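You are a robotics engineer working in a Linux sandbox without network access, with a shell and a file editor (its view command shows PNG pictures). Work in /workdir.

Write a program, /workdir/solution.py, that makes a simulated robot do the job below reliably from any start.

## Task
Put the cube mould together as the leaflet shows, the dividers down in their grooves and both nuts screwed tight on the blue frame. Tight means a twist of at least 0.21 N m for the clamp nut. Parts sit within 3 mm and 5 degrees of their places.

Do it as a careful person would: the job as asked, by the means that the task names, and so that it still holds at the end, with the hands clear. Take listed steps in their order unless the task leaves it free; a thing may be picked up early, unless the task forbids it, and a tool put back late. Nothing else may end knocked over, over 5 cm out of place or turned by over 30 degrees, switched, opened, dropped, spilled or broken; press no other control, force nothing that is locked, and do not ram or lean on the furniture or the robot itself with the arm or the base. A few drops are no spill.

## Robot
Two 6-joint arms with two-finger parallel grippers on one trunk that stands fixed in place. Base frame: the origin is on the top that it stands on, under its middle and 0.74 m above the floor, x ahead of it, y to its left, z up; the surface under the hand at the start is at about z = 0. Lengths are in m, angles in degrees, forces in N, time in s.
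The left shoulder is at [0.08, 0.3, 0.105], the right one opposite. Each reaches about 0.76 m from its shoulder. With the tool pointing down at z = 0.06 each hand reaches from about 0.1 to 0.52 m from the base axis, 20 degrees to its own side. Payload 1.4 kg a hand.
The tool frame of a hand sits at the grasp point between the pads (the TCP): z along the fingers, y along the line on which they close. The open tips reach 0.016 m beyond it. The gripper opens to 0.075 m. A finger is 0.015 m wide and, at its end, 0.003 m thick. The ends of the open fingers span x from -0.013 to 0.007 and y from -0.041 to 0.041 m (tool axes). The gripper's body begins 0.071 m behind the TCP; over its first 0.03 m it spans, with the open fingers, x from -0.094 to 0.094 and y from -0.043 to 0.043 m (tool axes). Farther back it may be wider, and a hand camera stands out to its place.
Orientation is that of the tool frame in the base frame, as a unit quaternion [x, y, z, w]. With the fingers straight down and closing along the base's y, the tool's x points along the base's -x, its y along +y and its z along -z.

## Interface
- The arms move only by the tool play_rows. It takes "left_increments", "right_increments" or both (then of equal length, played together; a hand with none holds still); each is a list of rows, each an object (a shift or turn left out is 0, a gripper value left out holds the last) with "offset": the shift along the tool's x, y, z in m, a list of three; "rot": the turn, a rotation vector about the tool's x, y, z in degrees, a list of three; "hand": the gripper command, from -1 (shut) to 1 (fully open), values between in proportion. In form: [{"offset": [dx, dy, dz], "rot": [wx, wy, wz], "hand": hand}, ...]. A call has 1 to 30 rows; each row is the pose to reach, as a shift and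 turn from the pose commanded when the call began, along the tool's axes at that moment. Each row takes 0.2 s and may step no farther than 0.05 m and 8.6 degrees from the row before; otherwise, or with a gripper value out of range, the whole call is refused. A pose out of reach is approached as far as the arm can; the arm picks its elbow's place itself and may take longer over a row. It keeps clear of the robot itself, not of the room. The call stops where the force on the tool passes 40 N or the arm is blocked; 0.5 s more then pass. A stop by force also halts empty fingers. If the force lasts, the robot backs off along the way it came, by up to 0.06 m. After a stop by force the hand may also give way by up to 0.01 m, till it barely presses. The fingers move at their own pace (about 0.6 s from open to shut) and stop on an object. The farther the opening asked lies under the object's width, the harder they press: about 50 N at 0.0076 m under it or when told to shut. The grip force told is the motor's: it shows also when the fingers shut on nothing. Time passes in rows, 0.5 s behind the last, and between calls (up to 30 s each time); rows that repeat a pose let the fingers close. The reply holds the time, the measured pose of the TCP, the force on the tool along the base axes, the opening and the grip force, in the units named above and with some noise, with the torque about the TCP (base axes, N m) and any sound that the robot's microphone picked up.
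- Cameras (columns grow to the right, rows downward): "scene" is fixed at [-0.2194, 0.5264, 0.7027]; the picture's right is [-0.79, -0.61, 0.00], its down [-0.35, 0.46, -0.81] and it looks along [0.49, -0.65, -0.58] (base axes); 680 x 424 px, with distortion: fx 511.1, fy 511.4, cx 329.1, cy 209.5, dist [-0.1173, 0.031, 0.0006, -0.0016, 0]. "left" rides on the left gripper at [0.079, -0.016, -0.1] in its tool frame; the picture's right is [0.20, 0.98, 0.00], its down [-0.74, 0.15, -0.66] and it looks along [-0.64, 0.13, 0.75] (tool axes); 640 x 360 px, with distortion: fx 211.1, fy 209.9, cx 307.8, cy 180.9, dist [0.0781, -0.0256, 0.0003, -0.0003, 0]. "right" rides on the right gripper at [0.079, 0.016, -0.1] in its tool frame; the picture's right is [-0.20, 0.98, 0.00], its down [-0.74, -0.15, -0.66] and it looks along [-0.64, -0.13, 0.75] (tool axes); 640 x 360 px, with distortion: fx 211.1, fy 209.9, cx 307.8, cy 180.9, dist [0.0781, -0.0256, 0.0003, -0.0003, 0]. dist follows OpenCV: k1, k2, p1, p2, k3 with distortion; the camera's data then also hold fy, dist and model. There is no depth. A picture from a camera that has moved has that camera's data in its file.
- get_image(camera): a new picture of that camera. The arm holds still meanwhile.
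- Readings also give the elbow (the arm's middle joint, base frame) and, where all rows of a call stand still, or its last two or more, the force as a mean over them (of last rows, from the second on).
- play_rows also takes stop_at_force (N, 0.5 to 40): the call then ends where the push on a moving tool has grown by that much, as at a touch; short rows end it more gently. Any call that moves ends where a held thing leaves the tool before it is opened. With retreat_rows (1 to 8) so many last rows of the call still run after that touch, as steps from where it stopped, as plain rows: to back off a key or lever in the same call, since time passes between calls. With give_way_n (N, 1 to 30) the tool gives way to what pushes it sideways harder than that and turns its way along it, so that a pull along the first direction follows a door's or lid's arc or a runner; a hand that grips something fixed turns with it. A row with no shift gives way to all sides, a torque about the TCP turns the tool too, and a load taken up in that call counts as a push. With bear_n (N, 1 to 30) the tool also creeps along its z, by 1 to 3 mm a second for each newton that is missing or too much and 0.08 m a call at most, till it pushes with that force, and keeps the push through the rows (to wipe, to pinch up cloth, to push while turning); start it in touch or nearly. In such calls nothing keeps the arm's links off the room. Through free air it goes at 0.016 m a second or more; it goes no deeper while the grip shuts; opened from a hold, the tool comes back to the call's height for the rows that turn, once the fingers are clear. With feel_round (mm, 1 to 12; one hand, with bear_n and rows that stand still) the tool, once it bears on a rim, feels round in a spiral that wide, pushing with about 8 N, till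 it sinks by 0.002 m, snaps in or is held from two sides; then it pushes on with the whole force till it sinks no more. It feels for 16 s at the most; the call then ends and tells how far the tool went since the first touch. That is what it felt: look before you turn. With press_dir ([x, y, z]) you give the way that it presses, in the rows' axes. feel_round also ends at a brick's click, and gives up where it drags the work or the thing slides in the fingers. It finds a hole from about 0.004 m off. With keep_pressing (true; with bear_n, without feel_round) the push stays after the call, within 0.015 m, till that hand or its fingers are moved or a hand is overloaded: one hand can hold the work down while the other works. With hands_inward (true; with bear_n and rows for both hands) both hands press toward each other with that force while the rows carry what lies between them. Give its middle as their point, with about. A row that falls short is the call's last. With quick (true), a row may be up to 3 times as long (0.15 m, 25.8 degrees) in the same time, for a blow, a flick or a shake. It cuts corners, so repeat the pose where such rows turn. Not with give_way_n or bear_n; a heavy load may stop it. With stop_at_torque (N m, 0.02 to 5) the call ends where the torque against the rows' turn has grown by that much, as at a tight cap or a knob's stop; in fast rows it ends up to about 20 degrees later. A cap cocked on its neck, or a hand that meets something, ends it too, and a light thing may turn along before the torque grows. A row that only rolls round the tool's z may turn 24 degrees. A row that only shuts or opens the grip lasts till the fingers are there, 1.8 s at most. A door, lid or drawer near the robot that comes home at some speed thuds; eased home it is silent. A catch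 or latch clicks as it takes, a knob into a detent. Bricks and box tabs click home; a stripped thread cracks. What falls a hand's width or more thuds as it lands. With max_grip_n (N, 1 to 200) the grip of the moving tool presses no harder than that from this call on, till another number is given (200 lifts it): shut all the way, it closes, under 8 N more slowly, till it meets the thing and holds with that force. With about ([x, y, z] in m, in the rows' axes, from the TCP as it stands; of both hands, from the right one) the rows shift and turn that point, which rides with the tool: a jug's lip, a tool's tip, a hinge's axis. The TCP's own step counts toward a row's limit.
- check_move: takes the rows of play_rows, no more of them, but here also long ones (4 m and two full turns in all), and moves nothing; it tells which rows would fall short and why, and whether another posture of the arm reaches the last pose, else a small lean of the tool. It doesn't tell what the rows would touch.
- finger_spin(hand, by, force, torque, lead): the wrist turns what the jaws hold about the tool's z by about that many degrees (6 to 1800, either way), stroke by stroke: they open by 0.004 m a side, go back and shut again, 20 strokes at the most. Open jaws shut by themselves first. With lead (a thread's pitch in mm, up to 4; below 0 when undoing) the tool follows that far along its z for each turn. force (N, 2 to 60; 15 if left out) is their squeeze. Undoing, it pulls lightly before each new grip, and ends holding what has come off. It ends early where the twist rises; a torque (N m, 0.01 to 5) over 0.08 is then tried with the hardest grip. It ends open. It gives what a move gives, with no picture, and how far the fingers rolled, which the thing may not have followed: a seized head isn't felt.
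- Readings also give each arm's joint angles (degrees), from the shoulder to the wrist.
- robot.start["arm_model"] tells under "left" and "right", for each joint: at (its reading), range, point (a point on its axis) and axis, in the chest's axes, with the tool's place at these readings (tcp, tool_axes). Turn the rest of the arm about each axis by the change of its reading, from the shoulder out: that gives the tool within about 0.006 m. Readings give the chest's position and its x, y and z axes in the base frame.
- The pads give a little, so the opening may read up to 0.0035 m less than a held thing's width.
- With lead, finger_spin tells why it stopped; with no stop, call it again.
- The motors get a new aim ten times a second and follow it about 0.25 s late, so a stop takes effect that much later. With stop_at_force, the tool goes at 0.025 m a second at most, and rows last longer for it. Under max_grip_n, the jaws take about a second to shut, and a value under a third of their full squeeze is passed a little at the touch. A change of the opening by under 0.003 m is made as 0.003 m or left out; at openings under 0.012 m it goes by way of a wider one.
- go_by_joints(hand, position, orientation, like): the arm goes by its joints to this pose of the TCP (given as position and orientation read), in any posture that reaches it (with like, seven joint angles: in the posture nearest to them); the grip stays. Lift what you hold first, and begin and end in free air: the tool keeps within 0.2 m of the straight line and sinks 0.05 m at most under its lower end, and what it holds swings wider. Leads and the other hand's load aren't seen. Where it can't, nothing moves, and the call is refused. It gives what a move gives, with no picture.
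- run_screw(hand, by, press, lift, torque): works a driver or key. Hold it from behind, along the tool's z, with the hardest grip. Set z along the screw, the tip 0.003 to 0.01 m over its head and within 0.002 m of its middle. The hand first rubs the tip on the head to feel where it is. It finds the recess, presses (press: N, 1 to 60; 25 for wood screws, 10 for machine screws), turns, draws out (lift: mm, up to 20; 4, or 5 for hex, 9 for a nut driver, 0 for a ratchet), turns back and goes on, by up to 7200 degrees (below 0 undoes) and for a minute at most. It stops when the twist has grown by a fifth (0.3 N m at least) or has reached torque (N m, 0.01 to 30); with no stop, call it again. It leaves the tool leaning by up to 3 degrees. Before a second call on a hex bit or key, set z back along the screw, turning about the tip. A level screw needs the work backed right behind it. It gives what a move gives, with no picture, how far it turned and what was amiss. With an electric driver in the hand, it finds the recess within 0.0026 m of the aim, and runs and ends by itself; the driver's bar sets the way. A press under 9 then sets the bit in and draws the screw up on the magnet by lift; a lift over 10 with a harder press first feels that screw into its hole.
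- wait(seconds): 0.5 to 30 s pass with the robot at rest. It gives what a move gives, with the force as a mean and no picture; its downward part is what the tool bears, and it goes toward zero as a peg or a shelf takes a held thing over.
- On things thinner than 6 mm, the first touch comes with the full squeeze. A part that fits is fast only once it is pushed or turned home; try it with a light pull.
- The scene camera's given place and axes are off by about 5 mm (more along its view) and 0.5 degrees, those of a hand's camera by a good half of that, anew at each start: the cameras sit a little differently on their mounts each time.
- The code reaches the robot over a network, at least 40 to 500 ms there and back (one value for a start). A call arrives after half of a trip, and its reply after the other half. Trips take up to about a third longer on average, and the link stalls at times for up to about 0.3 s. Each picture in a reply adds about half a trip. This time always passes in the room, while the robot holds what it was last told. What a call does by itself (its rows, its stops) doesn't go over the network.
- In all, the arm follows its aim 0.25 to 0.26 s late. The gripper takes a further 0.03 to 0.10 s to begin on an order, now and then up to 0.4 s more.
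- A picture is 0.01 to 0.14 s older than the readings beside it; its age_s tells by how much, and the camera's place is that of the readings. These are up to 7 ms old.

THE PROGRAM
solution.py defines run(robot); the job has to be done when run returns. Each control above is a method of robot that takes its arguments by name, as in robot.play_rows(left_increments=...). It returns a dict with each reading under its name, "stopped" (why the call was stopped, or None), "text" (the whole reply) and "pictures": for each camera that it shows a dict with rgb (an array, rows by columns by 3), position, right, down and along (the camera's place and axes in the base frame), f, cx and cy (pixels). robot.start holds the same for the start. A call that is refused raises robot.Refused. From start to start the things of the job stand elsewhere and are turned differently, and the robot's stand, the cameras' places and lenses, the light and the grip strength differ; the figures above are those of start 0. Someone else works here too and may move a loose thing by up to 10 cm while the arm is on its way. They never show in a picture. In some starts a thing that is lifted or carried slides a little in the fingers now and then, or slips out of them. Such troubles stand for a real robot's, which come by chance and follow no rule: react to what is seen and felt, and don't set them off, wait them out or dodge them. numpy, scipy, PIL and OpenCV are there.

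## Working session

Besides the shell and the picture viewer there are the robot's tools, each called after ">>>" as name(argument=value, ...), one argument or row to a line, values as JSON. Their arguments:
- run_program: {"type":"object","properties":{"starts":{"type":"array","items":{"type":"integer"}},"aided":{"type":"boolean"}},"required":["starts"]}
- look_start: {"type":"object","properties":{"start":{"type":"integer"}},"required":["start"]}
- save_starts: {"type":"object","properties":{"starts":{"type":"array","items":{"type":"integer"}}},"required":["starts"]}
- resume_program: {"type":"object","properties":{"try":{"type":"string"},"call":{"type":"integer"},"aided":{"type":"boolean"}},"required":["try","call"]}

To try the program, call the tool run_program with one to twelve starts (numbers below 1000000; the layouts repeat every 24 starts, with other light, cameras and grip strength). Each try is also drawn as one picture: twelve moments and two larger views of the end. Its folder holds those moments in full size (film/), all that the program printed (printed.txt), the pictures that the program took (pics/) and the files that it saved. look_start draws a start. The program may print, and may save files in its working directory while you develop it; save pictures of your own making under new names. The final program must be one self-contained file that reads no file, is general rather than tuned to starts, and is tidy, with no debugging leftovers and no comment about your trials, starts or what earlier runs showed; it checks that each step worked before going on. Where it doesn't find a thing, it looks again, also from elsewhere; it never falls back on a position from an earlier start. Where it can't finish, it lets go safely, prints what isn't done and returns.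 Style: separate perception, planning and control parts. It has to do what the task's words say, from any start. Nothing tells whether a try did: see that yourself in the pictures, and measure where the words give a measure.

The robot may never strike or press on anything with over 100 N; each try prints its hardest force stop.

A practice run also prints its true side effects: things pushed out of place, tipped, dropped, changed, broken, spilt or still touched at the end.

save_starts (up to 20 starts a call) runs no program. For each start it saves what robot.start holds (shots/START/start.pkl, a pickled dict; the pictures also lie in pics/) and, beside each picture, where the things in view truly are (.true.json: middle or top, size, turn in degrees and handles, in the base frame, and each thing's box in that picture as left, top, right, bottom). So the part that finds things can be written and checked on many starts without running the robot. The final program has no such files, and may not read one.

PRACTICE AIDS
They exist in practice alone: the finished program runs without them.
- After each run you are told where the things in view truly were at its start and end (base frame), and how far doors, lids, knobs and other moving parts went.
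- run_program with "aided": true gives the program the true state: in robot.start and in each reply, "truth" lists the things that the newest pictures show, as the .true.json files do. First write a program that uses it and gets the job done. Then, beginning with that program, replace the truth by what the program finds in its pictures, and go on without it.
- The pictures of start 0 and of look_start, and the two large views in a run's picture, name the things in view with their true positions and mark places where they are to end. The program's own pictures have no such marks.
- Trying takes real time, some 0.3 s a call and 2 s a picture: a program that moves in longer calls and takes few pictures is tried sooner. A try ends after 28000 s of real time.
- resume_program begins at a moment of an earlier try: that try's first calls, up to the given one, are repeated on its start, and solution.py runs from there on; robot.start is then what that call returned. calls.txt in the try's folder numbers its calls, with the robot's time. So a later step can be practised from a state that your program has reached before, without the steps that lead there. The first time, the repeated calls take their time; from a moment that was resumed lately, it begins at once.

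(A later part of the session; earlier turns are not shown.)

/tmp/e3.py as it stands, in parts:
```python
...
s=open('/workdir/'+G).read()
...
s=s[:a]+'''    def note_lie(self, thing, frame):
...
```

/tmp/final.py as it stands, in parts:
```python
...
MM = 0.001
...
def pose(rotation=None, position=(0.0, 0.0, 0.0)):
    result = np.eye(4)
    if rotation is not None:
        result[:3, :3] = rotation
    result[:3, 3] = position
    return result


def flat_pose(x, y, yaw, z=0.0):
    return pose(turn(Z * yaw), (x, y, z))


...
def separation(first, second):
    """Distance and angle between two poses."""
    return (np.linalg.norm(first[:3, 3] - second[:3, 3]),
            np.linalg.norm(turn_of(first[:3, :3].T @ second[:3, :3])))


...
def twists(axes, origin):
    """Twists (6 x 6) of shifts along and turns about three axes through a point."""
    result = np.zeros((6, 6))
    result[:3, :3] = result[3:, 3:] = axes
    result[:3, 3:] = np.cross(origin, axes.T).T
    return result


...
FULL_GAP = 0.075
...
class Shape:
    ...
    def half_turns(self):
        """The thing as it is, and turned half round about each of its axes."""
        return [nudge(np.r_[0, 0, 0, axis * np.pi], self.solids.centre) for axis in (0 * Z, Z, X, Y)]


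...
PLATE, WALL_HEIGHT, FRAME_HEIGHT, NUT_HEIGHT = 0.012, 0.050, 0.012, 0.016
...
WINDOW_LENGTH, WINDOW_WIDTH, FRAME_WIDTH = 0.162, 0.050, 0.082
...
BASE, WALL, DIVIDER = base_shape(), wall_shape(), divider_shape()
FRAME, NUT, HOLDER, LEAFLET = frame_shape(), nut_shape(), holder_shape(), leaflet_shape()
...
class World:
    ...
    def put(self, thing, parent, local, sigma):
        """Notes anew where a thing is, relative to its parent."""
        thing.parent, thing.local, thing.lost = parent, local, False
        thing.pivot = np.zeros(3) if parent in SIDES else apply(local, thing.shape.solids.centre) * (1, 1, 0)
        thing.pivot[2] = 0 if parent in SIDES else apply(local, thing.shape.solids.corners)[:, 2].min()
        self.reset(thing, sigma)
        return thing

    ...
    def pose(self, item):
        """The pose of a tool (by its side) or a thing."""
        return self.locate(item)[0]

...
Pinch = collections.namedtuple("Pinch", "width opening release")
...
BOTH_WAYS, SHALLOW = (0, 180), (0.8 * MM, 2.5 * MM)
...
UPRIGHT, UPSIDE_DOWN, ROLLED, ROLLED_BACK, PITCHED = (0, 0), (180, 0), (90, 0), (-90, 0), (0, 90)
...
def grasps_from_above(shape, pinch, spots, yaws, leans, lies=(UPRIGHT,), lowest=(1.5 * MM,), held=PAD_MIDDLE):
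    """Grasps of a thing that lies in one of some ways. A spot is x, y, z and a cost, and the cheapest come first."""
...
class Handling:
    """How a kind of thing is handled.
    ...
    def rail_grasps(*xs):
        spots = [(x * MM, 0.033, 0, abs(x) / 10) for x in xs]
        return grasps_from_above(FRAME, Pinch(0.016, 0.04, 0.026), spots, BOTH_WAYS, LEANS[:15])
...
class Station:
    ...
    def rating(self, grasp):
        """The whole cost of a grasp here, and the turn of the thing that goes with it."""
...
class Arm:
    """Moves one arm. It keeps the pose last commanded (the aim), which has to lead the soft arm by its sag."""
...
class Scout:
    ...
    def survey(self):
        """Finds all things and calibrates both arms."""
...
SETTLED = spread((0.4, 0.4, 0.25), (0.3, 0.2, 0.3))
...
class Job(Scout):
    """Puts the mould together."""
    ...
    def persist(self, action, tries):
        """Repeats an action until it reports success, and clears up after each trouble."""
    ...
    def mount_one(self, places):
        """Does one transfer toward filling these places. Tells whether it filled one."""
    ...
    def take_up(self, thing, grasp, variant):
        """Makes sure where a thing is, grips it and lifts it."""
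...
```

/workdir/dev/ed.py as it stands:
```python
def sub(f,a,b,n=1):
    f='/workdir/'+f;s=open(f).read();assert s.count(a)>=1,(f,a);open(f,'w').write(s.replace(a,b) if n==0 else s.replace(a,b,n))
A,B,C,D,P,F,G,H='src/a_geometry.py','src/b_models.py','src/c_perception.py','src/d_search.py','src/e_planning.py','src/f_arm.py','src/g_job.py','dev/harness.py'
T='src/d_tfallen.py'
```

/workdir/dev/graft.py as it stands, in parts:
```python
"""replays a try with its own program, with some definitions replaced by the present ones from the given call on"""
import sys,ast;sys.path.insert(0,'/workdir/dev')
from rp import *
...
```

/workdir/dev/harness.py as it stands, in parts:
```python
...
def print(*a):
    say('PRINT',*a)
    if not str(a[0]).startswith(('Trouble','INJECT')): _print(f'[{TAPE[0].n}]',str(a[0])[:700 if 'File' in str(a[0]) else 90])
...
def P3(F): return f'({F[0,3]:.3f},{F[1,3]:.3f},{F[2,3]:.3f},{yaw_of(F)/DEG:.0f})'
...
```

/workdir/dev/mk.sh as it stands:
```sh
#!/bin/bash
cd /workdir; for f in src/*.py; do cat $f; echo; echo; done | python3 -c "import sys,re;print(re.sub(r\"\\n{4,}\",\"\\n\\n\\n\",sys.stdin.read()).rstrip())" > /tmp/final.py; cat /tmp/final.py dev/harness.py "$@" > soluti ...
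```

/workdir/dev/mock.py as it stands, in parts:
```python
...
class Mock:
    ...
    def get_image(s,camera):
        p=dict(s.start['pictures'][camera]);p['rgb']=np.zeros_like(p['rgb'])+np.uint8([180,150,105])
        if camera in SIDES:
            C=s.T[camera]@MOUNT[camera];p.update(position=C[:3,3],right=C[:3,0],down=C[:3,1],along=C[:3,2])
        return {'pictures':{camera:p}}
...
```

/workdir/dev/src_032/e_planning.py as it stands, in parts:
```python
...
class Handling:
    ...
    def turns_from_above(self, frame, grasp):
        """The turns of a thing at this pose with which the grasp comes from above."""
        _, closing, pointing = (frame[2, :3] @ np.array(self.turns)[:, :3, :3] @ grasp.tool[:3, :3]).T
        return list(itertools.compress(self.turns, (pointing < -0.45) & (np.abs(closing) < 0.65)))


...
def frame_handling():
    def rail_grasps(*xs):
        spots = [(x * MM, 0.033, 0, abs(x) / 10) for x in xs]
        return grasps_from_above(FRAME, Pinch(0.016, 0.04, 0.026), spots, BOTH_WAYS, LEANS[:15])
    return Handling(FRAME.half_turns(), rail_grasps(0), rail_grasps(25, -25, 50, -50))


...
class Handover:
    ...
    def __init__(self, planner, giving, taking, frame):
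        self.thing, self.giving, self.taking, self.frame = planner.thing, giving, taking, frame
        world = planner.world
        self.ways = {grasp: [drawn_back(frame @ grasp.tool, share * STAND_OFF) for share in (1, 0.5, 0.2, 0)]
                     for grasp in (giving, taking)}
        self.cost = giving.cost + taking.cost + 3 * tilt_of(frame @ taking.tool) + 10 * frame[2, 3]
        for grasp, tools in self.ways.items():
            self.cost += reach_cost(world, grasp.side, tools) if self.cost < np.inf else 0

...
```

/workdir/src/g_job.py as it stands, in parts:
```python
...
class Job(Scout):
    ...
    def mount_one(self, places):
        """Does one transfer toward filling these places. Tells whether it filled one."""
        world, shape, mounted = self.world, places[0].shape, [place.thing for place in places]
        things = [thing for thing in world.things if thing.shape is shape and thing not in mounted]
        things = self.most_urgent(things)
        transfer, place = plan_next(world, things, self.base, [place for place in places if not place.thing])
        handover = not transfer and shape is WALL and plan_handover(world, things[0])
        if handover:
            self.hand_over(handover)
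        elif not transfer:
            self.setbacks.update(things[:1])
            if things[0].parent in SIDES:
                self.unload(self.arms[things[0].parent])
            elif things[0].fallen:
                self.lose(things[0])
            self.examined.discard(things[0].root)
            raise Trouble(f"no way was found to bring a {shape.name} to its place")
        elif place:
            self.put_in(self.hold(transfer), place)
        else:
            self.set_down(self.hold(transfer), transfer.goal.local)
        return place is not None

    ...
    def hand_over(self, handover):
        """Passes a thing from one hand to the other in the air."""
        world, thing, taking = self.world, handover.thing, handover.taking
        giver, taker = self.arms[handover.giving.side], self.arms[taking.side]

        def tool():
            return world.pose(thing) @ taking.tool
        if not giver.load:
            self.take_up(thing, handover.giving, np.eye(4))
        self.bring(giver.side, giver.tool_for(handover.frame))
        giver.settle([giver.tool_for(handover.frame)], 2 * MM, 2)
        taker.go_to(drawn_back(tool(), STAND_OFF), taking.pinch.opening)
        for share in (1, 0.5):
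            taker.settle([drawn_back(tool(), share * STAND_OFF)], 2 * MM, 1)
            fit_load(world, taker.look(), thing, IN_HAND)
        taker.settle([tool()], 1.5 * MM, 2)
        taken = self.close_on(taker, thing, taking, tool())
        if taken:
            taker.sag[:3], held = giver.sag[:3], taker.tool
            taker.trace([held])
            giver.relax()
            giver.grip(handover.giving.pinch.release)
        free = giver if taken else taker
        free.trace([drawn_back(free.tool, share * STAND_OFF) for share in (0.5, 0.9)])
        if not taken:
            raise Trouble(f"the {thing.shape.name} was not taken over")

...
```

```bash
cd /workdir; cat src/c_perception.py
```

```text
# ======================================================================================
# Perception: pictures
# ======================================================================================

def wood_colour(rgb):
    """The colour of the lit table top in a picture, or None if too little of it shows."""
    pixels = rgb[::4, ::4].reshape(-1, 3).astype(float) + 1
    green, blue = pixels[:, 1] / pixels[:, 0], pixels[:, 2] / pixels[:, 0]
    warm = (green > 0.68) & (green < 0.97) & (blue > 0.38) & (blue < 0.8) & (blue < 0.86 * green) & (pixels[:, 0] > 60)
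    if warm.mean() < 0.04:
        return None
    pixels = pixels[warm & (blue < np.percentile(blue[warm], 20) + 0.06)]
    return np.median(pixels[pixels[:, 0] >= np.percentile(pixels[:, 0], 40)], axis=0)


class View:
    """One picture with its lens; the colours are counted against the wood of the table."""

    def __init__(self, camera, picture, wood, gap):
        self.camera, self.gap = camera, gap
        self.told = pose(np.array([picture["right"], picture["down"], picture["along"]]).T, picture["position"])
        self.told[:3, :3] = Rotation.from_matrix(self.told[:3, :3]).as_matrix()
        self.focal = np.array([picture["f"], picture.get("fy", picture["f"])])
        self.centre = np.array([picture["cx"], picture["cy"]])
        self.lens = np.array(picture.get("dist", np.zeros(5)), float)
        self.colours = (picture["rgb"] / wood).astype(np.float32)
        self.glare = picture["rgb"][..., 0] >= 245
        grey = cv2.cvtColor(picture["rgb"], cv2.COLOR_RGB2GRAY).astype(np.float32)
        grain = grey - cv2.GaussianBlur(grey, (0, 0), 1.3)
        self.softened = self.colours - (grain[..., None] / wood).astype(np.float32)
        self.size = np.array(self.colours.shape[1::-1])
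        self.widest = 1.15 * np.sum((self.size / 2 / self.focal) ** 2)
        self.tints = {}

    def tint(self, name):
        if name not in self.tints and name == "grey":
            colours = cv2.GaussianBlur(self.colours, (0, 0), 0.8)
            self.tints[name] = colours @ np.float32(TINTS[name]) / (colours.mean(2) + 0.05)
        elif name not in self.tints:
            colours = self.softened if name == "brass" else self.colours
            self.tints[name] = cv2.GaussianBlur(colours @ np.float32(TINTS[name]), (0, 0), 0.6)
        return self.tints[name]

    def project(self, points):
        """Pixels of points given in the camera's frame; far outside the picture if they are not in view."""
        depth = np.maximum(points[:, 2], 1e-3)
        x, y = points[:, 0] / depth, points[:, 1] / depth
        square = x * x + y * y
        capped = np.minimum(square, self.widest)
        k1, k2, p1, p2, k3 = self.lens
        gain = 1 + capped * (k1 + capped * (k2 + capped * k3))
        x, y = (x * gain + 2 * p1 * x * y + p2 * (capped + 2 * x * x),
                y * gain + 2 * p2 * x * y + p1 * (capped + 2 * y * y))
        pixels = np.c_[x, y] * self.focal + self.centre
        pixels[(points[:, 2] < 0.01) | (square > self.widest)] = -1e4
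        return pixels

    def rays(self, pixels):
        """The directions in the camera's frame in which these pixels look."""
        flat = cv2.undistortPoints(((pixels - self.centre) / self.focal)[:, None], np.eye(3), self.lens)
        return np.c_[flat[:, 0], np.ones(len(pixels))]

    def contains(self, pixels, border=3):
        return ((pixels > border) & (pixels < self.size - 1 - border)).all(1)

    def find_edges(self, tint, pixels, normals, reach):
        """Where within reach along each normal the tint falls off most steeply, and by how much."""
        steps = np.arange(-reach.max() - 1, reach.max() + 1.25, 0.5)
        line = pixels[:, None] + normals[:, None] * steps[:, None]
        across = normals[:, None, ::-1] * (0.8, -0.8)
        profile = sum(cv2.remap(self.tint(tint), (line + side * across).astype(np.float32), None, cv2.INTER_CUBIC,
                                borderMode=cv2.BORDER_REPLICATE) for side in (-1, 0, 1)) / 3
        fall = profile[:, :-2] - profile[:, 2:]
        before, here, after, steps = fall[:, :-2], fall[:, 1:-1], fall[:, 2:], steps[2:-2]
        nearness = 1 - 0.6 * (steps / reach[:, None]) ** 2
        merit = np.where((here >= before) & (here >= after) & (nearness >= 0.4), here * nearness, 0)
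        best = np.arange(len(pixels)), merit.argmax(1)
        bend = np.minimum(before[best] - 2 * here[best] + after[best], -1e-6)
        offsets = steps[best[1]] + np.clip(0.25 * (before[best] - after[best]) / bend, -0.5, 0.5)
        return offsets, np.where(merit[best] > 0, here[best], 0)


# ======================================================================================
# Perception: the estimate of the arms' errors and of the things' poses
# ======================================================================================

def spread(shift, angle):
    """Standard deviations of a pose from millimetres and degrees, each one number or three."""
    return np.r_[np.broadcast_to(shift, 3) * MM, np.broadcast_to(angle, 3) * DEG]


def resting(shift, angle):
    return spread((shift, shift, 0.15), (0.05, 0.05, angle))


ARM_ERRORS = {"foot": spread(5, (1, 1, 0.5)), "zero": np.array([1.5, 1.5, 1.5, 3, 3, 3]) * DEG,
              "play": np.array([0.2, 0.15, 0.15, 0.25, 0.25, 0.25]) * DEG, "mount": spread(2.5, 0.35)}
# In pixels: the noise of one edge sample, and how much all edges of a thing may swell or shrink together.
EDGE_NOISE, EDGE_SWELL = 0.3, 0.3
EDGE_STRENGTH = 0.035
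SEARCH_STEPS = (35, 22, 12, 7, 4, 2.5, 2)


class Thing:
    """A thing whose pose is kept relative to what carries it: the table (None), a hand or another thing."""

    def __init__(self, shape):
        self.shape = shape
        self.parent, self.local, self.pivot = None, np.eye(4), np.zeros(3)
        self.lost, self.fallen, self.pinch = True, False, None

    @property
    def root(self):
        """The thing that this one sits in, or else itself."""
        return self.parent.root if isinstance(self.parent, Thing) else self


class Match:
    """The edges of one thing as found in one picture."""

    def __init__(self, thing, edges, normals, found, strength):
        self.thing, self.edges, self.normals, self.found, self.strength = thing, edges, normals, found, strength
        self.misses = np.full(len(edges), np.inf)

    @property
    def agreeing(self):
        return (np.abs(self.misses) < 0.8) & (self.strength > EDGE_STRENGTH)

    @property
    def share(self):
        return self.agreeing.mean() if len(self.edges) else 0.0


class World:
    """A Kalman filter over named blocks of errors: of the arms, the cameras and the things."""

    def __init__(self):
        self.slots, self.error, self.covariance = {}, np.zeros(0), np.zeros((0, 0))
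        self.listed, self.joints, self.gaps, self.wood = [], {}, {}, {}
        self.fingers = Thing(None)
        self.table, self.room, self.floor = None, None, 0.0
        self.parking, self.refused = {}, {side: [] for side in SIDES}
        self.reset(self.fingers, spread(1, 1))
        self.reset("scene", spread((5, 5, 9), 0.5))
        for side, (name, sigma) in itertools.product(SIDES, ARM_ERRORS.items()):
            self.reset((side, name), sigma)
        for camera in SIDES + ("scene",):
            self.reset((camera, "fringe"), np.full(len(TINTS), 0.25))

    def reset(self, block, sigma):
        if block not in self.slots:
            self.slots[block] = np.arange(len(sigma)) + len(self.error)
            self.error = np.pad(self.error, (0, len(sigma)))
            self.covariance = np.pad(self.covariance, (0, len(sigma)))
        self.fade(block, 0.0, sigma)

    def fade(self, block, keep, sigma):
        """Keeps that share of what is known of a block and adds new uncertainty."""
        slots = self.slots[block]
        self.error[slots] *= keep
        self.covariance[slots] *= np.reshape(keep, (-1, 1))
        self.covariance[:, slots] *= keep
        self.covariance[slots, slots] += sigma ** 2

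    def loosen(self, block, sigma):
        self.fade(block, 1.0, sigma)

    def value(self, block):
        return self.error[self.slots[block]]

    @property
    def things(self):
        """The things whose places are known."""
        return [thing for thing in self.listed if not thing.root.lost]

    def load(self, side):
        """The thing in a hand, or None."""
        return next((thing for thing in self.things if thing.parent == side), None)

    def family(self, thing):
        return [member for member in self.listed if member.root is thing]

    def add(self, shape):
        """Lists a thing that has yet to be found."""
        self.listed.append(Thing(shape))
        self.reset(self.listed[-1], spread(1, 1))
        return self.listed[-1]

    def put(self, thing, parent, local, sigma):
        """Notes anew where a thing is, relative to its parent."""
        thing.parent, thing.local, thing.lost = parent, local, False
        thing.pivot = np.zeros(3) if parent in SIDES else apply(local, thing.shape.solids.centre) * (1, 1, 0)
        thing.pivot[2] = 0 if parent in SIDES else apply(local, thing.shape.solids.corners)[:, 2].min()
        self.reset(thing, sigma)
        return thing

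    def snapshot(self):
        return self.error.copy(), self.covariance.copy(), [dict(vars(thing)) for thing in self.listed]

    def restore(self, snapshot):
        self.error, self.covariance = snapshot[0].copy(), snapshot[1].copy()
        for thing, state in zip(self.listed, snapshot[2]):
            vars(thing).update(state)

    def note_joints(self, side, joints):
        """The play of a joint is forgotten as the joint moves on."""
        travel = np.abs(joints - self.joints.get(side, joints))
        keep = np.exp(-np.minimum(travel / (4 * DEG), 0.25) - np.linalg.norm(travel) / (40 * DEG))
        self.fade((side, "play"), keep, ARM_ERRORS["play"] * np.sqrt(1 - keep ** 2))
        self.joints[side] = joints

    def view(self, camera, picture):
        wood = wood_colour(picture["rgb"])
        self.wood[camera] = self.wood.get(camera, np.array([180.0, 150.0, 105.0])) if wood is None else wood
        view = View(camera, picture, self.wood[camera], self.gaps.get(camera))
        if camera in SIDES:
            view.joints = arm_joints(camera, view.told @ inverse(MOUNT[camera]))
            self.note_joints(camera, view.joints)
        return view

    def true_frames(self, side, joints):
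        """Where the arm's joints and tool really are when the motors read these angles."""
        foot = nudge(self.value((side, "foot")), FOOT[side])
        angles = joints + self.value((side, "zero")) + self.value((side, "play"))
        return [foot @ frame for frame in arm_frames(side, angles)]

    def joints_for(self, side, tool):
        """The motor angles that really bring the tool to this pose, or None."""
        angles = arm_joints(side, inverse(nudge(self.value((side, "foot")), FOOT[side])) @ tool)
        return None if angles is None else angles - self.value((side, "zero")) - self.value((side, "play"))

    def pose(self, item):
        """The pose of a tool (by its side) or a thing."""
        return self.locate(item)[0]

    def local_pose(self, thing):
        return nudge(self.value(thing), thing.pivot) @ thing.local

    def locate(self, item):
        """The pose of a tool or a thing, and its twist per unit of each error."""
        if item is None:
            return np.eye(4), np.zeros((6, len(self.error)))
        if item in SIDES:
            slope = np.zeros((6, len(self.error)))
            *frames, tool = self.true_frames(item, self.joints[item])
            axes = np.array([frame[:3, :3] @ axis for frame, axis in zip(frames, JOINT_AXES)])
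            screws = np.c_[np.cross([frame[:3, 3] for frame in frames], axes), axes].T
            slope[:, self.slots[item, "zero"]] = slope[:, self.slots[item, "play"]] = screws
            slope[:, self.slots[item, "foot"]] = twists(np.eye(3), FOOT[item])
            return tool, slope
        parent, slope = self.locate(item.parent)
        slope[:, self.slots[item]] = twists(parent[:3, :3], apply(parent, item.pivot + self.value(item)[:3]))
        return parent @ self.local_pose(item), slope

    def doubt(self, thing, side):
        """The standard deviation of a thing's place as an arm has it, in the worst direction."""
        frame, slope = self.locate(thing)
        slope = slope - self.locate(side)[1]
        slope[:, self.slots[side, "play"]] = 0
        slope = slope[:3] + np.cross(slope[3:].T, frame[:3, 3]).T
        return np.sqrt(np.linalg.eigvalsh(slope @ self.covariance @ slope.T)[-1])

    def locate_camera(self, view):
        if view.camera in SIDES:
            tool, slope = self.locate(view.camera)
            block, told = (view.camera, "mount"), tool @ MOUNT[view.camera]
        else:
            block, told, slope = "scene", view.told, np.zeros((6, len(self.error)))
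        camera = told @ nudge(self.value(block))
        slope[:, self.slots[block]] = twists(camera[:3, :3], camera[:3, 3])
        return camera, slope

    def hidden(self, view, eye, points, ignored=(), margin=1.2 * MM):
        """Which points are hidden from the eye by the robot or by a known thing."""
        blockers = [(thing.shape.solids, self.pose(thing), margin) for thing in self.things if thing not in ignored]
        blockers += [(solids, np.eye(4), margin + 5 * MM) for solids in BODY]
        hidden = np.zeros(len(points), bool)
        for side in SIDES:
            frames = self.true_frames(side, self.joints[side])
            rows = arm_balls(frames)
            if side == view.camera or self.load(side):
                blockers += [(FINGER, frames[-1] @ finger, margin + 0.6 * MM)
                             for finger in finger_poses(self.gaps[side])]
                blockers += [(PALM, frames[-1], margin + 2 * MM)]
                rows = rows[:UPPER_ARM_BALLS] if side == view.camera else link_balls(frames)
            hidden |= balls_hide(rows + (0, 0, 0, margin + 6 * MM), points, eye[:3, 3])
        sights = unit(points - eye[:3, 3])
        for solids, frame, margin in blockers:
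            towards = apply(frame, solids.centre) - eye[:3, 3]
            near = (np.linalg.norm(np.cross(sights, towards), axis=1) < solids.radius + 2 * margin) & ~hidden
            if near.any():
                local = inverse(frame)
                hidden[near] = solids.hide(apply(local, points[near]), apply(local, eye[:3, 3]), margin)
        return hidden

    def visible_edges(self, view, thing, edges):
        """Those of a thing's edge samples that should show in the picture, thinned to the picture's grain."""
        camera, frame = self.locate_camera(view)[0], self.pose(thing)
        eye = apply(inverse(frame), camera[:3, 3])
        sight = unit(eye - edges[:, :3])
        face, flank = (sight * edges[:, 6:9]).sum(1), (sight * edges[:, 9:12]).sum(1)
        edges = edges[np.choose(edges[:, 13].astype(int), [face * flank < 0, face > 0.12, True])]
        pixels = view.project(apply(inverse(camera) @ frame, edges[:, :3]))
        _, first = np.unique((pixels // 2) @ (1, 4096) + edges[:, 12] / 8, return_index=True)
        edges = edges[first[view.contains(pixels[first])]]
        if thing is self.fingers:
            return edges
        edges = edges[~thing.shape.solids.hide(edges[:, :3], eye, -0.4 * MM)]
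        in_front = edges[:, :3] + 3 * MM * unit(eye - edges[:, :3])
        return edges[~self.hidden(view, camera, apply(frame, in_front), [thing])]

    def linearise(self, view, thing, edges, normals=None):
        """Expected pixels of edge samples, their outward normals, and how they move with the errors."""
        (camera, camera_slope), (frame, thing_slope) = self.locate_camera(view), self.locate(thing)
        relative = inverse(camera) @ frame
        points = apply(relative, edges[:, :3])
        pixels = view.project(points)
        rates = np.stack([view.project(points + axis * 1e-5) - pixels for axis in np.eye(3)], axis=2) / 1e-5
        if normals is None:
            def seen(directions):
                return np.einsum("nij,nj->ni", rates, directions @ relative[:3, :3].T)
            normals = unit(seen(edges[:, 3:6]))[:, ::-1] * (1, -1)
            outward = edges[:, 9:12] + edges[:, 6:9] * (edges[:, 13:14] == OUTLINE)
            normals *= np.where((seen(outward) * normals).sum(1) < 0, -1, 1)[:, None]
        pull = np.einsum("ni,nij->nj", normals, rates) @ camera[:3, :3].T
        slope = np.c_[pull, np.cross(apply(frame, edges[:, :3]), pull)] @ (thing_slope - camera_slope)
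        fringe = self.slots[view.camera, "fringe"][edges[:, 12].astype(int)]
        slope[np.arange(len(edges)), fringe] = 1
        return pixels + normals * self.error[fringe, None], normals, slope

    def observe_fingers(self, view):
        """Finds out how the camera sits on its hand from the open fingers in its picture."""
        self.fingers.shape = fingers_shape(view.gap)
        self.observe(view, [self.put(self.fingers, view.camera, np.eye(4), spread(0.15, 0.1))])

    def match(self, view, thing, limit):
        edges = self.visible_edges(view, thing, thing.shape.plain_edges if limit > 4 else thing.shape.edges)
        pixels, normals, slope = self.linearise(view, thing, edges)
        reach = np.clip(3 * np.sqrt(((slope @ self.covariance) * slope).sum(1)) + 1, 2, limit)
        offsets, strength = np.zeros((2, len(edges)))
        for tint in np.unique(edges[:, 12]).astype(int):
            chosen = edges[:, 12] == tint
            offsets[chosen], strength[chosen] = view.find_edges(TINT_NAMES[tint], pixels[chosen], normals[chosen],
                                                                reach[chosen])
        return Match(thing, edges, normals, pixels + normals * offsets[:, None], strength)

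    def observe(self, view, things, widest=12):
        """Fits the things' edges to a picture, from coarse to fine, and updates the whole estimate."""
        prior, information = self.error.copy(), np.linalg.inv(self.covariance)
        for limit in [limit for limit in SEARCH_STEPS if limit <= widest]:
            matches = [self.match(view, thing, limit) for thing in things]
            for tolerance in (limit / 2, limit / 4, max(limit / 8, 0.4)):
                normal, gradient = information.copy(), information @ (prior - self.error)
                for match in matches:
                    pixels, _, slope = self.linearise(view, match.thing, match.edges, match.normals)
                    match.misses = ((match.found - pixels) * match.normals).sum(1)
                    weights = np.clip(match.strength / EDGE_STRENGTH - 0.7, 0, 2) / 2
                    weights *= (1 + (match.misses / tolerance / 1.5) ** 2) ** -2
                    weights /= (1 + weights.sum() / 80) * max(EDGE_NOISE, limit / 10) ** 2
                    common = weights / (weights.sum() + EDGE_SWELL ** -2)
                    normal += slope.T @ ((slope - common @ slope) * weights[:, None])
                    gradient += slope.T @ ((match.misses - common @ match.misses) * weights)
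                self.error = self.error + np.linalg.solve(normal, gradient)
        self.covariance = np.linalg.inv(normal)
        self.covariance = (self.covariance + self.covariance.T) / 2
        return matches
```

```bash
cd /workdir; cat > /tmp/e.py <<'E'
import sys;sys.path.insert(0,'/workdir/dev')
from ed import *
sub(P,'''    return Handling(FRAME.half_turns(), rail_grasps(0), rail_grasps(25, -25, 50, -50))
''','''    edge_spots = [(x * MM, 0, FRAME_WIDTH - 0.009, abs(x) / 10) for x in (0, 15, -15, 30, -30)]
    rescues = rail_grasps(25, -25, 50, -50)
    rescues += grasps_from_above(FRAME, Pinch(FRAME_HEIGHT, 0.036, 0.026), edge_spots, BOTH_WAYS,
                                 (0, 15, -15, 30, -30, 42, -42), [ROLLED_BACK])
    return Handling(FRAME.half_turns(), rail_grasps(0), rescues)
''')
sub(P,'(np.abs(closing) < 0.65)','(np.abs(closing) < 0.72)')
sub(P,'''        world = planner.world
        self.ways = {''','''        world, self.start_turn = planner.world, planner.start and planner.start.rating(giving)[1]
        self.ways = {''')
sub(G,'handover = not transfer and shape is WALL and plan_handover','handover = not transfer and shape in (WALL, FRAME) and plan_handover')
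sub(G,'self.take_up(thing, handover.giving, np.eye(4))','self.take_up(thing, handover.giving, handover.start_turn)')
E
python3 /tmp/e.py
cat > dev/resume2.py <<'E'

_run2=run
class Resumed:
    def __init__(s,robot):
        s.robot=robot;s.Refused=robot.Refused
        s.start=dict(robot.wait(seconds=0.5));s.start['pictures']=robot.get_image(camera='scene')['pictures']
    def __getattr__(s,n): return getattr(s.robot,n)
def run(robot):
    _run2(Resumed(robot))
def work(s):
    w=s.world
    for step,shape in zip(s.steps[:DONE],(WALL,DIVIDER,FRAME)):
        for place,t in zip(step,[t for t in w.listed if t.shape is shape]):
            w.put(t,s.base,place.local,SETTLED);place.thing=t
    t=[t for t in w.listed if t.shape.name==LOST[0]][0];t.parent=None;t.local=flat_pose(*LOST[1]);t.lost=t.fallen=True
    s.survey()
    for places in s.steps[DONE:]:
        for _ in places: s.persist(lambda: s.mount_one(places),20)
Job.work=work
E
echo "DONE=2;LOST=('frame',(0.54,-0.22))" > /tmp/cfg.py; dev/mk.sh dev/resume2.py /tmp/cfg.py
```

```text
(no output)
```

>>> resume_program(
  try="042_start229",
  call=305,
  aided=true,
)

```text
start 229: the program ran to its end; ended at 583 s after 2 calls; force stops 0; side effects: none; picture: runs/043_start229/film.png
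truly, at the start (base frame, m): mould base middle [0.336, -0.172, 0.047], turned -49.0 degrees; grooved wall middle [0.173, 0.064, 0.025], turned 144.0 degrees; grooved wall middle [0.182, -0.181, 0.025], turned 141.0 degrees; mould divider middle [0.397, -0.432, 0.035], turned -51.0 degrees; mould divider middle [0.425, -0.466, 0.035], turned -51.0 degrees; mould divider middle [0.452, -0.501, 0.035], turned -51.0 degrees; mould divider middle [0.48, -0.535, 0.035], turned -51.0 degrees; filling frame middle [0.642, -0.377, 0.006], turned 14.0 degrees; clamp nut middle [0.388, -0.037, 0.008], turned -75.0 degrees; clamp nut middle [0.517, -0.172, 0.008], turned -2.0 degrees; leaflet middle [0.533, 0.038, 0.133], turned -45.0 degrees; divider holder middle [0.438, -0.483, 0.011], turned -51.0 degrees
truly, at the end (base frame, m): mould base middle [0.336, -0.172, 0.047], turned -49.0 degrees; grooved wall middle [0.361, -0.151, 0.037], turned -49.0 degrees; grooved wall middle [0.311, -0.194, 0.037], turned 131.0 degrees; mould divider middle [0.281, -0.109, 0.037], turned -49.0 degrees; mould divider middle [0.391, -0.236, 0.037], turned -49.0 degrees; mould divider middle [0.317, -0.151, 0.037], turned -49.0 degrees; mould divider middle [0.354, -0.194, 0.037], turned -49.0 degrees; filling frame middle [0.541, -0.223, 0.041], turned 31.0 degrees; clamp nut middle [0.388, -0.037, 0.008], turned -75.0 degrees; clamp nut middle [0.517, -0.172, 0.008], turned -2.0 degrees; leaflet middle [0.533, 0.038, 0.133], turned -45.0 degrees
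[0] Traceback (most recent call last):
  File "solution.py", line 2832, in run
    try: _run(robot)
         ~~~~^^^^^^^
  File "solution.py", line 2753, in run
    job.work()
    ~~~~~~~~^^
  File "solution.py", line 2850, in work
    t=[t for t in w.listed if t.shape.name==LOST[0]][0];t.parent=None;t.local=flat_pose(*LOST[1]);t.lost=t.fallen=True
                                                                              ~~~~~~~~~^^^^^^^^^^
TypeError: flat_pose() missing 1 required positional argument: 'yaw'
```

```bash
cd /workdir; echo "DONE=2;LOST=('frame',(0.54,-0.22,0))" > /tmp/cfg.py; dev/mk.sh dev/resume2.py /tmp/cfg.py
```

```text
(no output)
```

>>> resume_program(
  try="042_start229",
  call=305,
  aided=true,
)

```text
start 229: the program ran to its end; ended at 994 s after 184 calls; force stops 0; side effects: none; picture: runs/044_start229/film.png
truly, at the start (base frame, m): mould base middle [0.336, -0.172, 0.047], turned -49.0 degrees; grooved wall middle [0.173, 0.064, 0.025], turned 144.0 degrees; grooved wall middle [0.182, -0.181, 0.025], turned 141.0 degrees; mould divider middle [0.397, -0.432, 0.035], turned -51.0 degrees; mould divider middle [0.425, -0.466, 0.035], turned -51.0 degrees; mould divider middle [0.452, -0.501, 0.035], turned -51.0 degrees; mould divider middle [0.48, -0.535, 0.035], turned -51.0 degrees; filling frame middle [0.642, -0.377, 0.006], turned 14.0 degrees; clamp nut middle [0.388, -0.037, 0.008], turned -75.0 degrees; clamp nut middle [0.517, -0.172, 0.008], turned -2.0 degrees; leaflet middle [0.533, 0.038, 0.133], turned -45.0 degrees; divider holder middle [0.438, -0.483, 0.011], turned -51.0 degrees
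truly, at the end (base frame, m): mould base middle [0.336, -0.172, 0.047], turned -49.0 degrees; grooved wall middle [0.361, -0.151, 0.037], turned -49.0 degrees; grooved wall middle [0.311, -0.194, 0.037], turned 131.0 degrees; mould divider middle [0.281, -0.109, 0.037], turned -49.0 degrees; mould divider middle [0.391, -0.236, 0.037], turned -49.0 degrees; mould divider middle [0.317, -0.151, 0.037], turned -49.0 degrees; mould divider middle [0.354, -0.194, 0.037], turned -49.0 degrees; filling frame middle [0.336, -0.172, 0.068], turned -49.0 degrees; clamp nut middle [0.257, -0.082, 0.09], turned -63.0 degrees; clamp nut middle [0.415, -0.263, 0.09], turned -12.0 degrees; divider holder middle [0.438, -0.483, 0.011], turned -51.0 degrees
[182] Not done: a nut is not tight; a nut is not tight
```

```bash
cd /workdir; grep -v "check_base\|  spot" runs/044_start229/log.txt | cut -c1-200 | head -60
```

```text
[4] search ['leaflet', 'base']
[12]   search ['holder']
[23]   calibrate ('left', array([-0.3,  0.6, -0.4, -5. ,  0.5,  1.6]))
[34]   calibrate ('right', array([ 0.6, -0.4,  0.7, -5.8, -2. , -3.5]))
[34] search []
[34]   search []
[34] search []
[34]   search []
[42]   sign 3 0.67
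[42] find_fallen 3 frame [ 561. -222.   44.] up [0.03 0.99 0.15] [[541.0, -223.0, 41.0, 99]]
[46]   sign 5 0.67
[46] find_fallen 5 frame [ 563. -223.   42.] up [0.01 0.98 0.18] [[541.0, -223.0, 41.0, 99]]
[48] hand_over right cost 4.6 (0.293,-0.001,0.211,19)
[48] take_up frame right lean 19 at [ -2.9  -31.22   6.  ] width 12 fallen True
[50]   sign 1 0.63
[56]   close_on True gap 0.0118 miss [-0.5 -0.7  1.2  0.1 -0.2 -0.1]
[58]   take_up gap 0.0118 sag [ 4.65 -0.23 15.  ] F [ 0.4 -0.4 -3.8] M [ 0.02  0.05 -0.01]
[67]   load True frame:218/234 [-0.  -0.1 -0.2]
[70]   load True frame:219/222 [-0.3 -0.3  0.2]
[72]   close_on True gap 0.0155 miss [-0.3  1.  -0.1 -0.1 -0.   0.3]
[76]   hand_over done
[76] search []
[76]   search []
[76] hold frame left cost 0.0 -> table (0.190,0.103,0.000,53) up [0. 0. 1.]
[83]   press_down miss [ 0.9 -0.2  1.5 -0.  -0.1  0. ] F [-0.7  1.2  6.6]
[86] search []
[86]   search []
[94]   sign 3 0.8
[94] find_fallen 3 frame [191. 107.   7.] up [0.   0.01 1.  ] [[169.0, 104.0, 6.0, 0]]
[98]   sign 5 0.78
[98] find_fallen 5 frame [192. 109.   7.] up [0.01 0.01 1.  ] [[169.0, 104.0, 6.0, 0]]
[100] hold frame right cost 0.8 -> base (0.000,0.000,0.062,0) up [0. 0. 1.]
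[100] take_up frame right lean 6 at [ 2.98 33.   18.14] width 16 fallen False
[110]   close_on True gap 0.0155 miss [-2.   0.   0.1 -0.  -0.3  0.3]
[112]   take_up gap 0.0155 sag [-1.27  0.9  11.6 ] F [ 0.6  0.4 -3.4] M [-0.07 -0.06  0.01]
[116]   load True frame:167/172 [-0.4 -0.3 -0.1]
[119]   load True frame:169/174 [-0.7 -0.4 -0. ]
[122]   work_in True depth [3.29 2.98] miss [ 0.1 -0.4  2.4  0.3  0.1 -0.1] F [ 0.5  0.4 -2.3]
[123]   load True frame:165/174 [-0.9 -0.5 -0. ]
[124]   work_in True depth [4.02] miss [ 0.3 -0.5  3.   0.5  0.  -0.2] F [-0.4 -0.8 -3.2]
[125]   work_in True depth [3.77] miss [ 0.1 -0.7  3.2  0.4 -0.  -0.2] F [-0.8 -0.9 -2.1]
[126]   work_in True depth [4.09] miss [ 0.6 -0.5  2.9  0.4  0.  -0.3] F [ 1.   0.1 -3.5]
[127]   press_down miss [ 0.5 -0.6  0.5  0.5  0.1 -0.3] F [ 2.4 -0.3  7.3]
[131]   put_in frame [ 0.1 -0.2  0.  -0.5  0.1 -0.2]
[131] search []
[131]   search []
[131] hold nut right cost 0.2 -> base (-0.120,0.000,0.082,0) up [0. 0. 1.]
[131] take_up nut right lean 6 at [-2.98  0.   19.69] width 29 fallen False
[139]   close_on True gap 0.0289 miss [-0.9  0.8  0.5 -0.2 -0.1 -0.1]
[141]   take_up gap 0.0289 sag [-1.03 -1.24  4.58] F [3.7 3.1 0. ] M [-0.02  0.04  0.01]
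[143]   load True nut:26/26 [ 0.5 -0.6  0.1]
[147]   load True nut:25/26 [ 0.7 -0.7  0.1]
[150]   work_in True depth [4.38 4.38] miss [-0.2 -0.9  1.1 -0.  -0.   0.2] F [-0.4  0.5 -0.1]
[151]   load True nut:25/26 [ 0.8 -0.8  0.2]
[152]   press_down miss [ 0.1 -0.8  0.2  0.2 -0.2  0.1] F [2.7 1.7 5.5]
[156]   put_in nut [ 0.1 -0.5 -0.1 -0.  -0.  -0. ]
[156] search []
[156]   search []
[156] hold nut right cost 0.6 -> base (0.120,0.000,0.082,0) up [0. 0. 1.]
[156] take_up nut right lean 12 at [-2.93  0.   20.62] width 29 fallen False
```

```bash
cd /workdir; cat > dev/inj2.py <<'E'
INJ=dict(rng=None,left={},armed=None,k=None)
_play=Arm.play
class Dropper:
    def __init__(s,r,k,hand): s.r,s.k,s.hand=r,k,hand
    def play_rows(s,**kw):
        for key,rows in kw.items():
            for row in rows[s.k:]: row['hand']=s.hand
        return s.r.play_rows(**kw)
def play(s,aims,opening=None,**o):
    if INJ['armed']=='way' and s.load and len(aims)>5 and opening is None and separation(aims[0],aims[-1])[0]>0.07 or INJ['armed']=='lift' and s.load and opening is None:
        k=min(int(len(aims)*INJ['rng'].uniform(0.1,0.8))+1,22) if INJ['armed']=='way' else len(aims)
        INJ['armed']=None;t=s.load;r=s.robot
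        s.robot=Dropper(r,max(k-2,0),float(min(1,2*(t.pinch.width+0.012)/FULL_GAP-1)))
        try: _play(s,aims[:k+1])
        except Trouble: pass
        finally: s.robot=r
        print('INJECT',t.shape.name,P3(s.world.pose(t)))
        _play(s,[s.aim]*4,0)
        return
    return _play(s,aims,opening,**o)
Arm.play=play
_tu=Job.take_up
def tu(s,t,g,v):
    if not t.fallen and INJ['left'].get(t.shape.name,0)>0 and INJ['rng'].random()<(0.6 if t.shape is not FRAME else 1):
        INJ['left'][t.shape.name]-=1;INJ['armed']=INJ['rng'].choice(['lift','way'],p=[.15,.85])
    try: return _tu(s,t,g,v)
    except Trouble:
        INJ['armed']=None;raise
Job.take_up=tu
Job.clamp=lambda s,n:s.twists.update({x:1 for x in n})
def _run(robot,f=_run):
    INJ['rng']=np.random.default_rng(int(robot.start['pictures']['scene']['rgb'].sum())%100000)
    INJ['left']=dict(wall=1,divider=1,frame=1,nut=1)
    f(robot)
E
dev/mk.sh dev/inj2.py; cat /tmp/sum.sh; grep -h "held thing left" runs/*/log.txt | wc -l; ls runs/*/log.txt | wc -l; for d in runs/03[2-8]*; do grep -B12 "held thing left" $d/log.txt | grep "hold \|held thing" | cut -c1-110 | sed "s|^|${d##*/} |"; done | tail -80
```

```text
#!/bin/bash
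cd /workdir
for d in runs/$1_start*; do echo "$(basename $d | sed 's/.*start//'): $(grep -E 'Trouble|SOUND' $d/log.txt | sed -E 's/PRINT Trouble: //;s/the //g;s/(left|right) arm was stopped: stopped in row [0-9]+ \((left|right) hand\): //;s/held thing left.*/SLIP/;s/is not where it was/moved/' | cut -c1-60 | tr '\n' ';') tw $(grep ' tighten' $d/log.txt | sed -E 's/.*\((True|False), (np.float64\()?([-0-9.]*|None).*/\3/' | cut -c2-4| tr '\n' ' ')"; done; date
75
192
032_start182 [176] hold divider right cost 0.6 -> base (0.028,0.000,0.012,0) up [0. 0. 1.]
032_start182 [186] PRINT Trouble: the right arm was stopped: stopped in row 8 (right hand): the held thing left the tool; t
032_start185 [114] hold divider right cost 0.4 -> base (-0.028,0.000,0.012,0) up [0. 0. 1.]
032_start185 [125] PRINT Trouble: the right arm was stopped: stopped in row 5 (right hand): the held thing left the tool; t
032_start187 [307] hold nut right cost 1.0 -> base (-0.120,0.000,0.082,0) up [0. 0. 1.]
032_start187 [316] PRINT Trouble: the right arm was stopped: stopped in row 5 (right hand): the held thing left the tool; t
032_start189 [45] hold wall right cost 1.0 -> base (0.000,-0.033,0.012,180) up [0. 0. 1.]
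032_start189 [56] PRINT Trouble: the right arm was stopped: stopped in row 11 (right hand): the held thing left the tool; t
032_start189 [128] hold wall left cost 0.0 -> table (0.264,-0.051,0.000,19) up [0. 0. 1.]
032_start189 [140] PRINT Trouble: the left arm was stopped: stopped in row 4 (left hand): the held thing left the tool; the
032_start191 [37] hold wall right cost 0.0 -> base (0.000,0.033,0.012,0) up [0. 0. 1.]
032_start191 [49] PRINT Trouble: the right arm was stopped: stopped in row 7 (right hand): the held thing left the tool; th
034_start194 [141] PRINT Trouble: the left arm was stopped: stopped in row 6 (left hand): the held thing left the tool; the
034_start194 [312] hold nut left cost 0.1 -> base (-0.120,0.000,0.082,0) up [0. 0. 1.]
034_start194 [322] PRINT Trouble: the left arm was stopped: stopped in row 4 (left hand): the held thing left the tool; the
034_start196 [261] hold divider right cost 0.4 -> base (-0.084,0.000,0.012,0) up [0. 0. 1.]
034_start196 [269] PRINT Trouble: the right arm was stopped: stopped in row 6 (right hand): the held thing left the tool; t
034_start196 [313] hold frame right cost 0.4 -> base (0.000,0.000,0.062,0) up [0. 0. 1.]
034_start196 [323] PRINT Trouble: the right arm was stopped: stopped in row 4 (right hand): the held thing left the tool; t
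034_start200 [244] hold divider right cost 1.6 -> base (0.084,0.000,0.012,0) up [0. 0. 1.]
034_start200 [254] PRINT Trouble: the right arm was stopped: stopped in row 6 (right hand): the held thing left the tool; t
035_start208 [106] hold wall left cost 2.1 -> base (0.000,0.033,0.012,0) up [0. 0. 1.]
035_start208 [117] PRINT Trouble: the left arm was stopped: stopped in row 6 (left hand): the held thing left the tool; the
035_start208 [191] hold divider right cost 0.2 -> base (-0.028,0.000,0.012,0) up [0. 0. 1.]
035_start208 [199] PRINT Trouble: the right arm was stopped: stopped in row 6 (right hand): the held thing left the tool; t
035_start214 [288] hold frame right cost 0.7 -> base (0.000,0.000,0.062,0) up [0. 0. 1.]
035_start214 [298] PRINT Trouble: the right arm was stopped: stopped in row 4 (right hand): the held thing left the tool; t
035_start214 [371] hold nut right cost 0.0 -> base (-0.120,0.000,0.082,0) up [0. 0. 1.]
035_start214 [381] PRINT Trouble: the right arm was stopped: stopped in row 6 (right hand): the held thing left the tool; t
035_start214 [428] hold nut left cost 6.0 -> table (0.302,-0.074,0.000,-64) up [0. 0. 1.]
035_start214 [440] PRINT Trouble: the left arm was stopped: stopped in row 19 (left hand): the held thing left the tool; th
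035_start215 [198] hold divider right cost 0.2 -> base (0.084,0.000,0.012,0) up [0. 0. 1.]
035_start215 [207] PRINT Trouble: the right arm was stopped: stopped in row 5 (right hand): the held thing left the tool; t
035_start215 [379] hold frame right cost 0.2 -> base (0.000,0.000,0.062,0) up [0. 0. 1.]
035_start215 [388] PRINT Trouble: the right arm was stopped: stopped in row 4 (right hand): the held thing left the tool; t
035_start215 [434] hold nut right cost 0.0 -> base (0.120,0.000,0.082,0) up [0. 0. 1.]
035_start215 [444] PRINT Trouble: the right arm was stopped: stopped in row 5 (right hand): the held thing left the tool; t
036_start144104 [35] hold wall left cost 0.0 -> base (0.000,0.033,0.012,0) up [0. 0. 1.]
036_start144104 [47] PRINT Trouble: the left arm was stopped: stopped in row 15 (left hand): the held thing left the tool; the
036_start216182 [162] PRINT Trouble: the right arm was stopped: stopped in row 10 (right hand): the held thing left the tool; 
036_start216182 [331] hold frame right cost 0.4 -> base (0.000,0.000,0.062,0) up [0. 0. 1.]
036_start216182 [341] PRINT Trouble: the right arm was stopped: stopped in row 6 (right hand): the held thing left the tool; t
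036_start288260 [33] hold wall left cost 0.0 -> base (0.000,-0.033,0.012,180) up [0. 0. 1.]
036_start288260 [43] PRINT Trouble: the left arm was stopped: stopped in row 4 (left hand): the held thing left the tool; the 
036_start48000 [64] hold wall left cost 0.0 -> table (0.235,0.020,0.000,-9) up [0. 0. 1.]
036_start48000 [76] PRINT Trouble: the left arm was stopped: stopped in row 4 (left hand): the held thing left the tool; the 
036_start48000 [214] hold divider right cost 1.4 -> base (-0.028,0.000,0.012,0) up [0. 0. 1.]
036_start48000 [225] PRINT Trouble: the right arm was stopped: stopped in row 5 (right hand): the held thing left the tool; t
037_start194 [94] hold wall left cost 0.0 -> base (0.000,0.033,0.012,0) up [0. 0. 1.]
037_start194 [103] PRINT Trouble: the left arm was stopped: stopped in row 6 (left hand): the held thing left the tool; the
037_start194 [304] hold nut left cost 0.1 -> base (-0.120,0.000,0.082,0) up [0. 0. 1.]
037_start194 [314] PRINT Trouble: the left arm was stopped: stopped in row 4 (left hand): the held thing left the tool; the
037_start194 [390] hold nut left cost 0.1 -> base (-0.120,0.000,0.082,0) up [0. 0. 1.]
037_start194 [399] PRINT Trouble: the left arm was stopped: stopped in row 6 (left hand): the held thing left the tool; the
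037_start500001 [135] hold divider right cost 0.4 -> base (-0.028,0.000,0.012,0) up [0. 0. 1.]
037_start500001 [145] PRINT Trouble: the right arm was stopped: stopped in row 3 (right hand): the held thing left the tool; t
037_start500001 [191] hold divider right cost 0.5 -> base (0.028,0.000,0.012,0) up [0. 0. 1.]
037_start500001 [199] PRINT Trouble: the right arm was stopped: stopped in row 2 (right hand): the held thing left the tool; t
037_start500003 [56] hold wall left cost 0.4 -> base (0.000,-0.033,0.012,180) up [0. 0. 1.]
037_start500003 [68] PRINT Trouble: the left arm was stopped: stopped in row 20 (left hand): the held thing left the tool; the
038_start600000 [47] hold wall right cost 0.9 -> base (0.000,0.033,0.012,0) up [0. 0. 1.]
038_start600000 [60] PRINT Trouble: the right arm was stopped: stopped in row 18 (right hand): the held thing left the tool; t
038_start600010 [48] hold wall left cost 0.1 -> base (0.000,0.033,0.012,0) up [0. 0. 1.]
038_start600010 [55] PRINT Trouble: the left arm was stopped: stopped in row 6 (left hand): the held thing left the tool; the 
038_start600013 [229] hold frame right cost 4.0 -> base (0.000,0.000,0.062,0) up [0. 0. 1.]
038_start600013 [241] PRINT Trouble: the right arm was stopped: stopped in row 13 (right hand): the held thing left the tool; 
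038_start600018 [294] hold nut left cost 0.1 -> base (0.120,0.000,0.082,0) up [0. 0. 1.]
038_start600018 [305] PRINT Trouble: the left arm was stopped: stopped in row 6 (left hand): the held thing left the tool; thegrep: runs/033_start181/log.txt: No such file or directory
```

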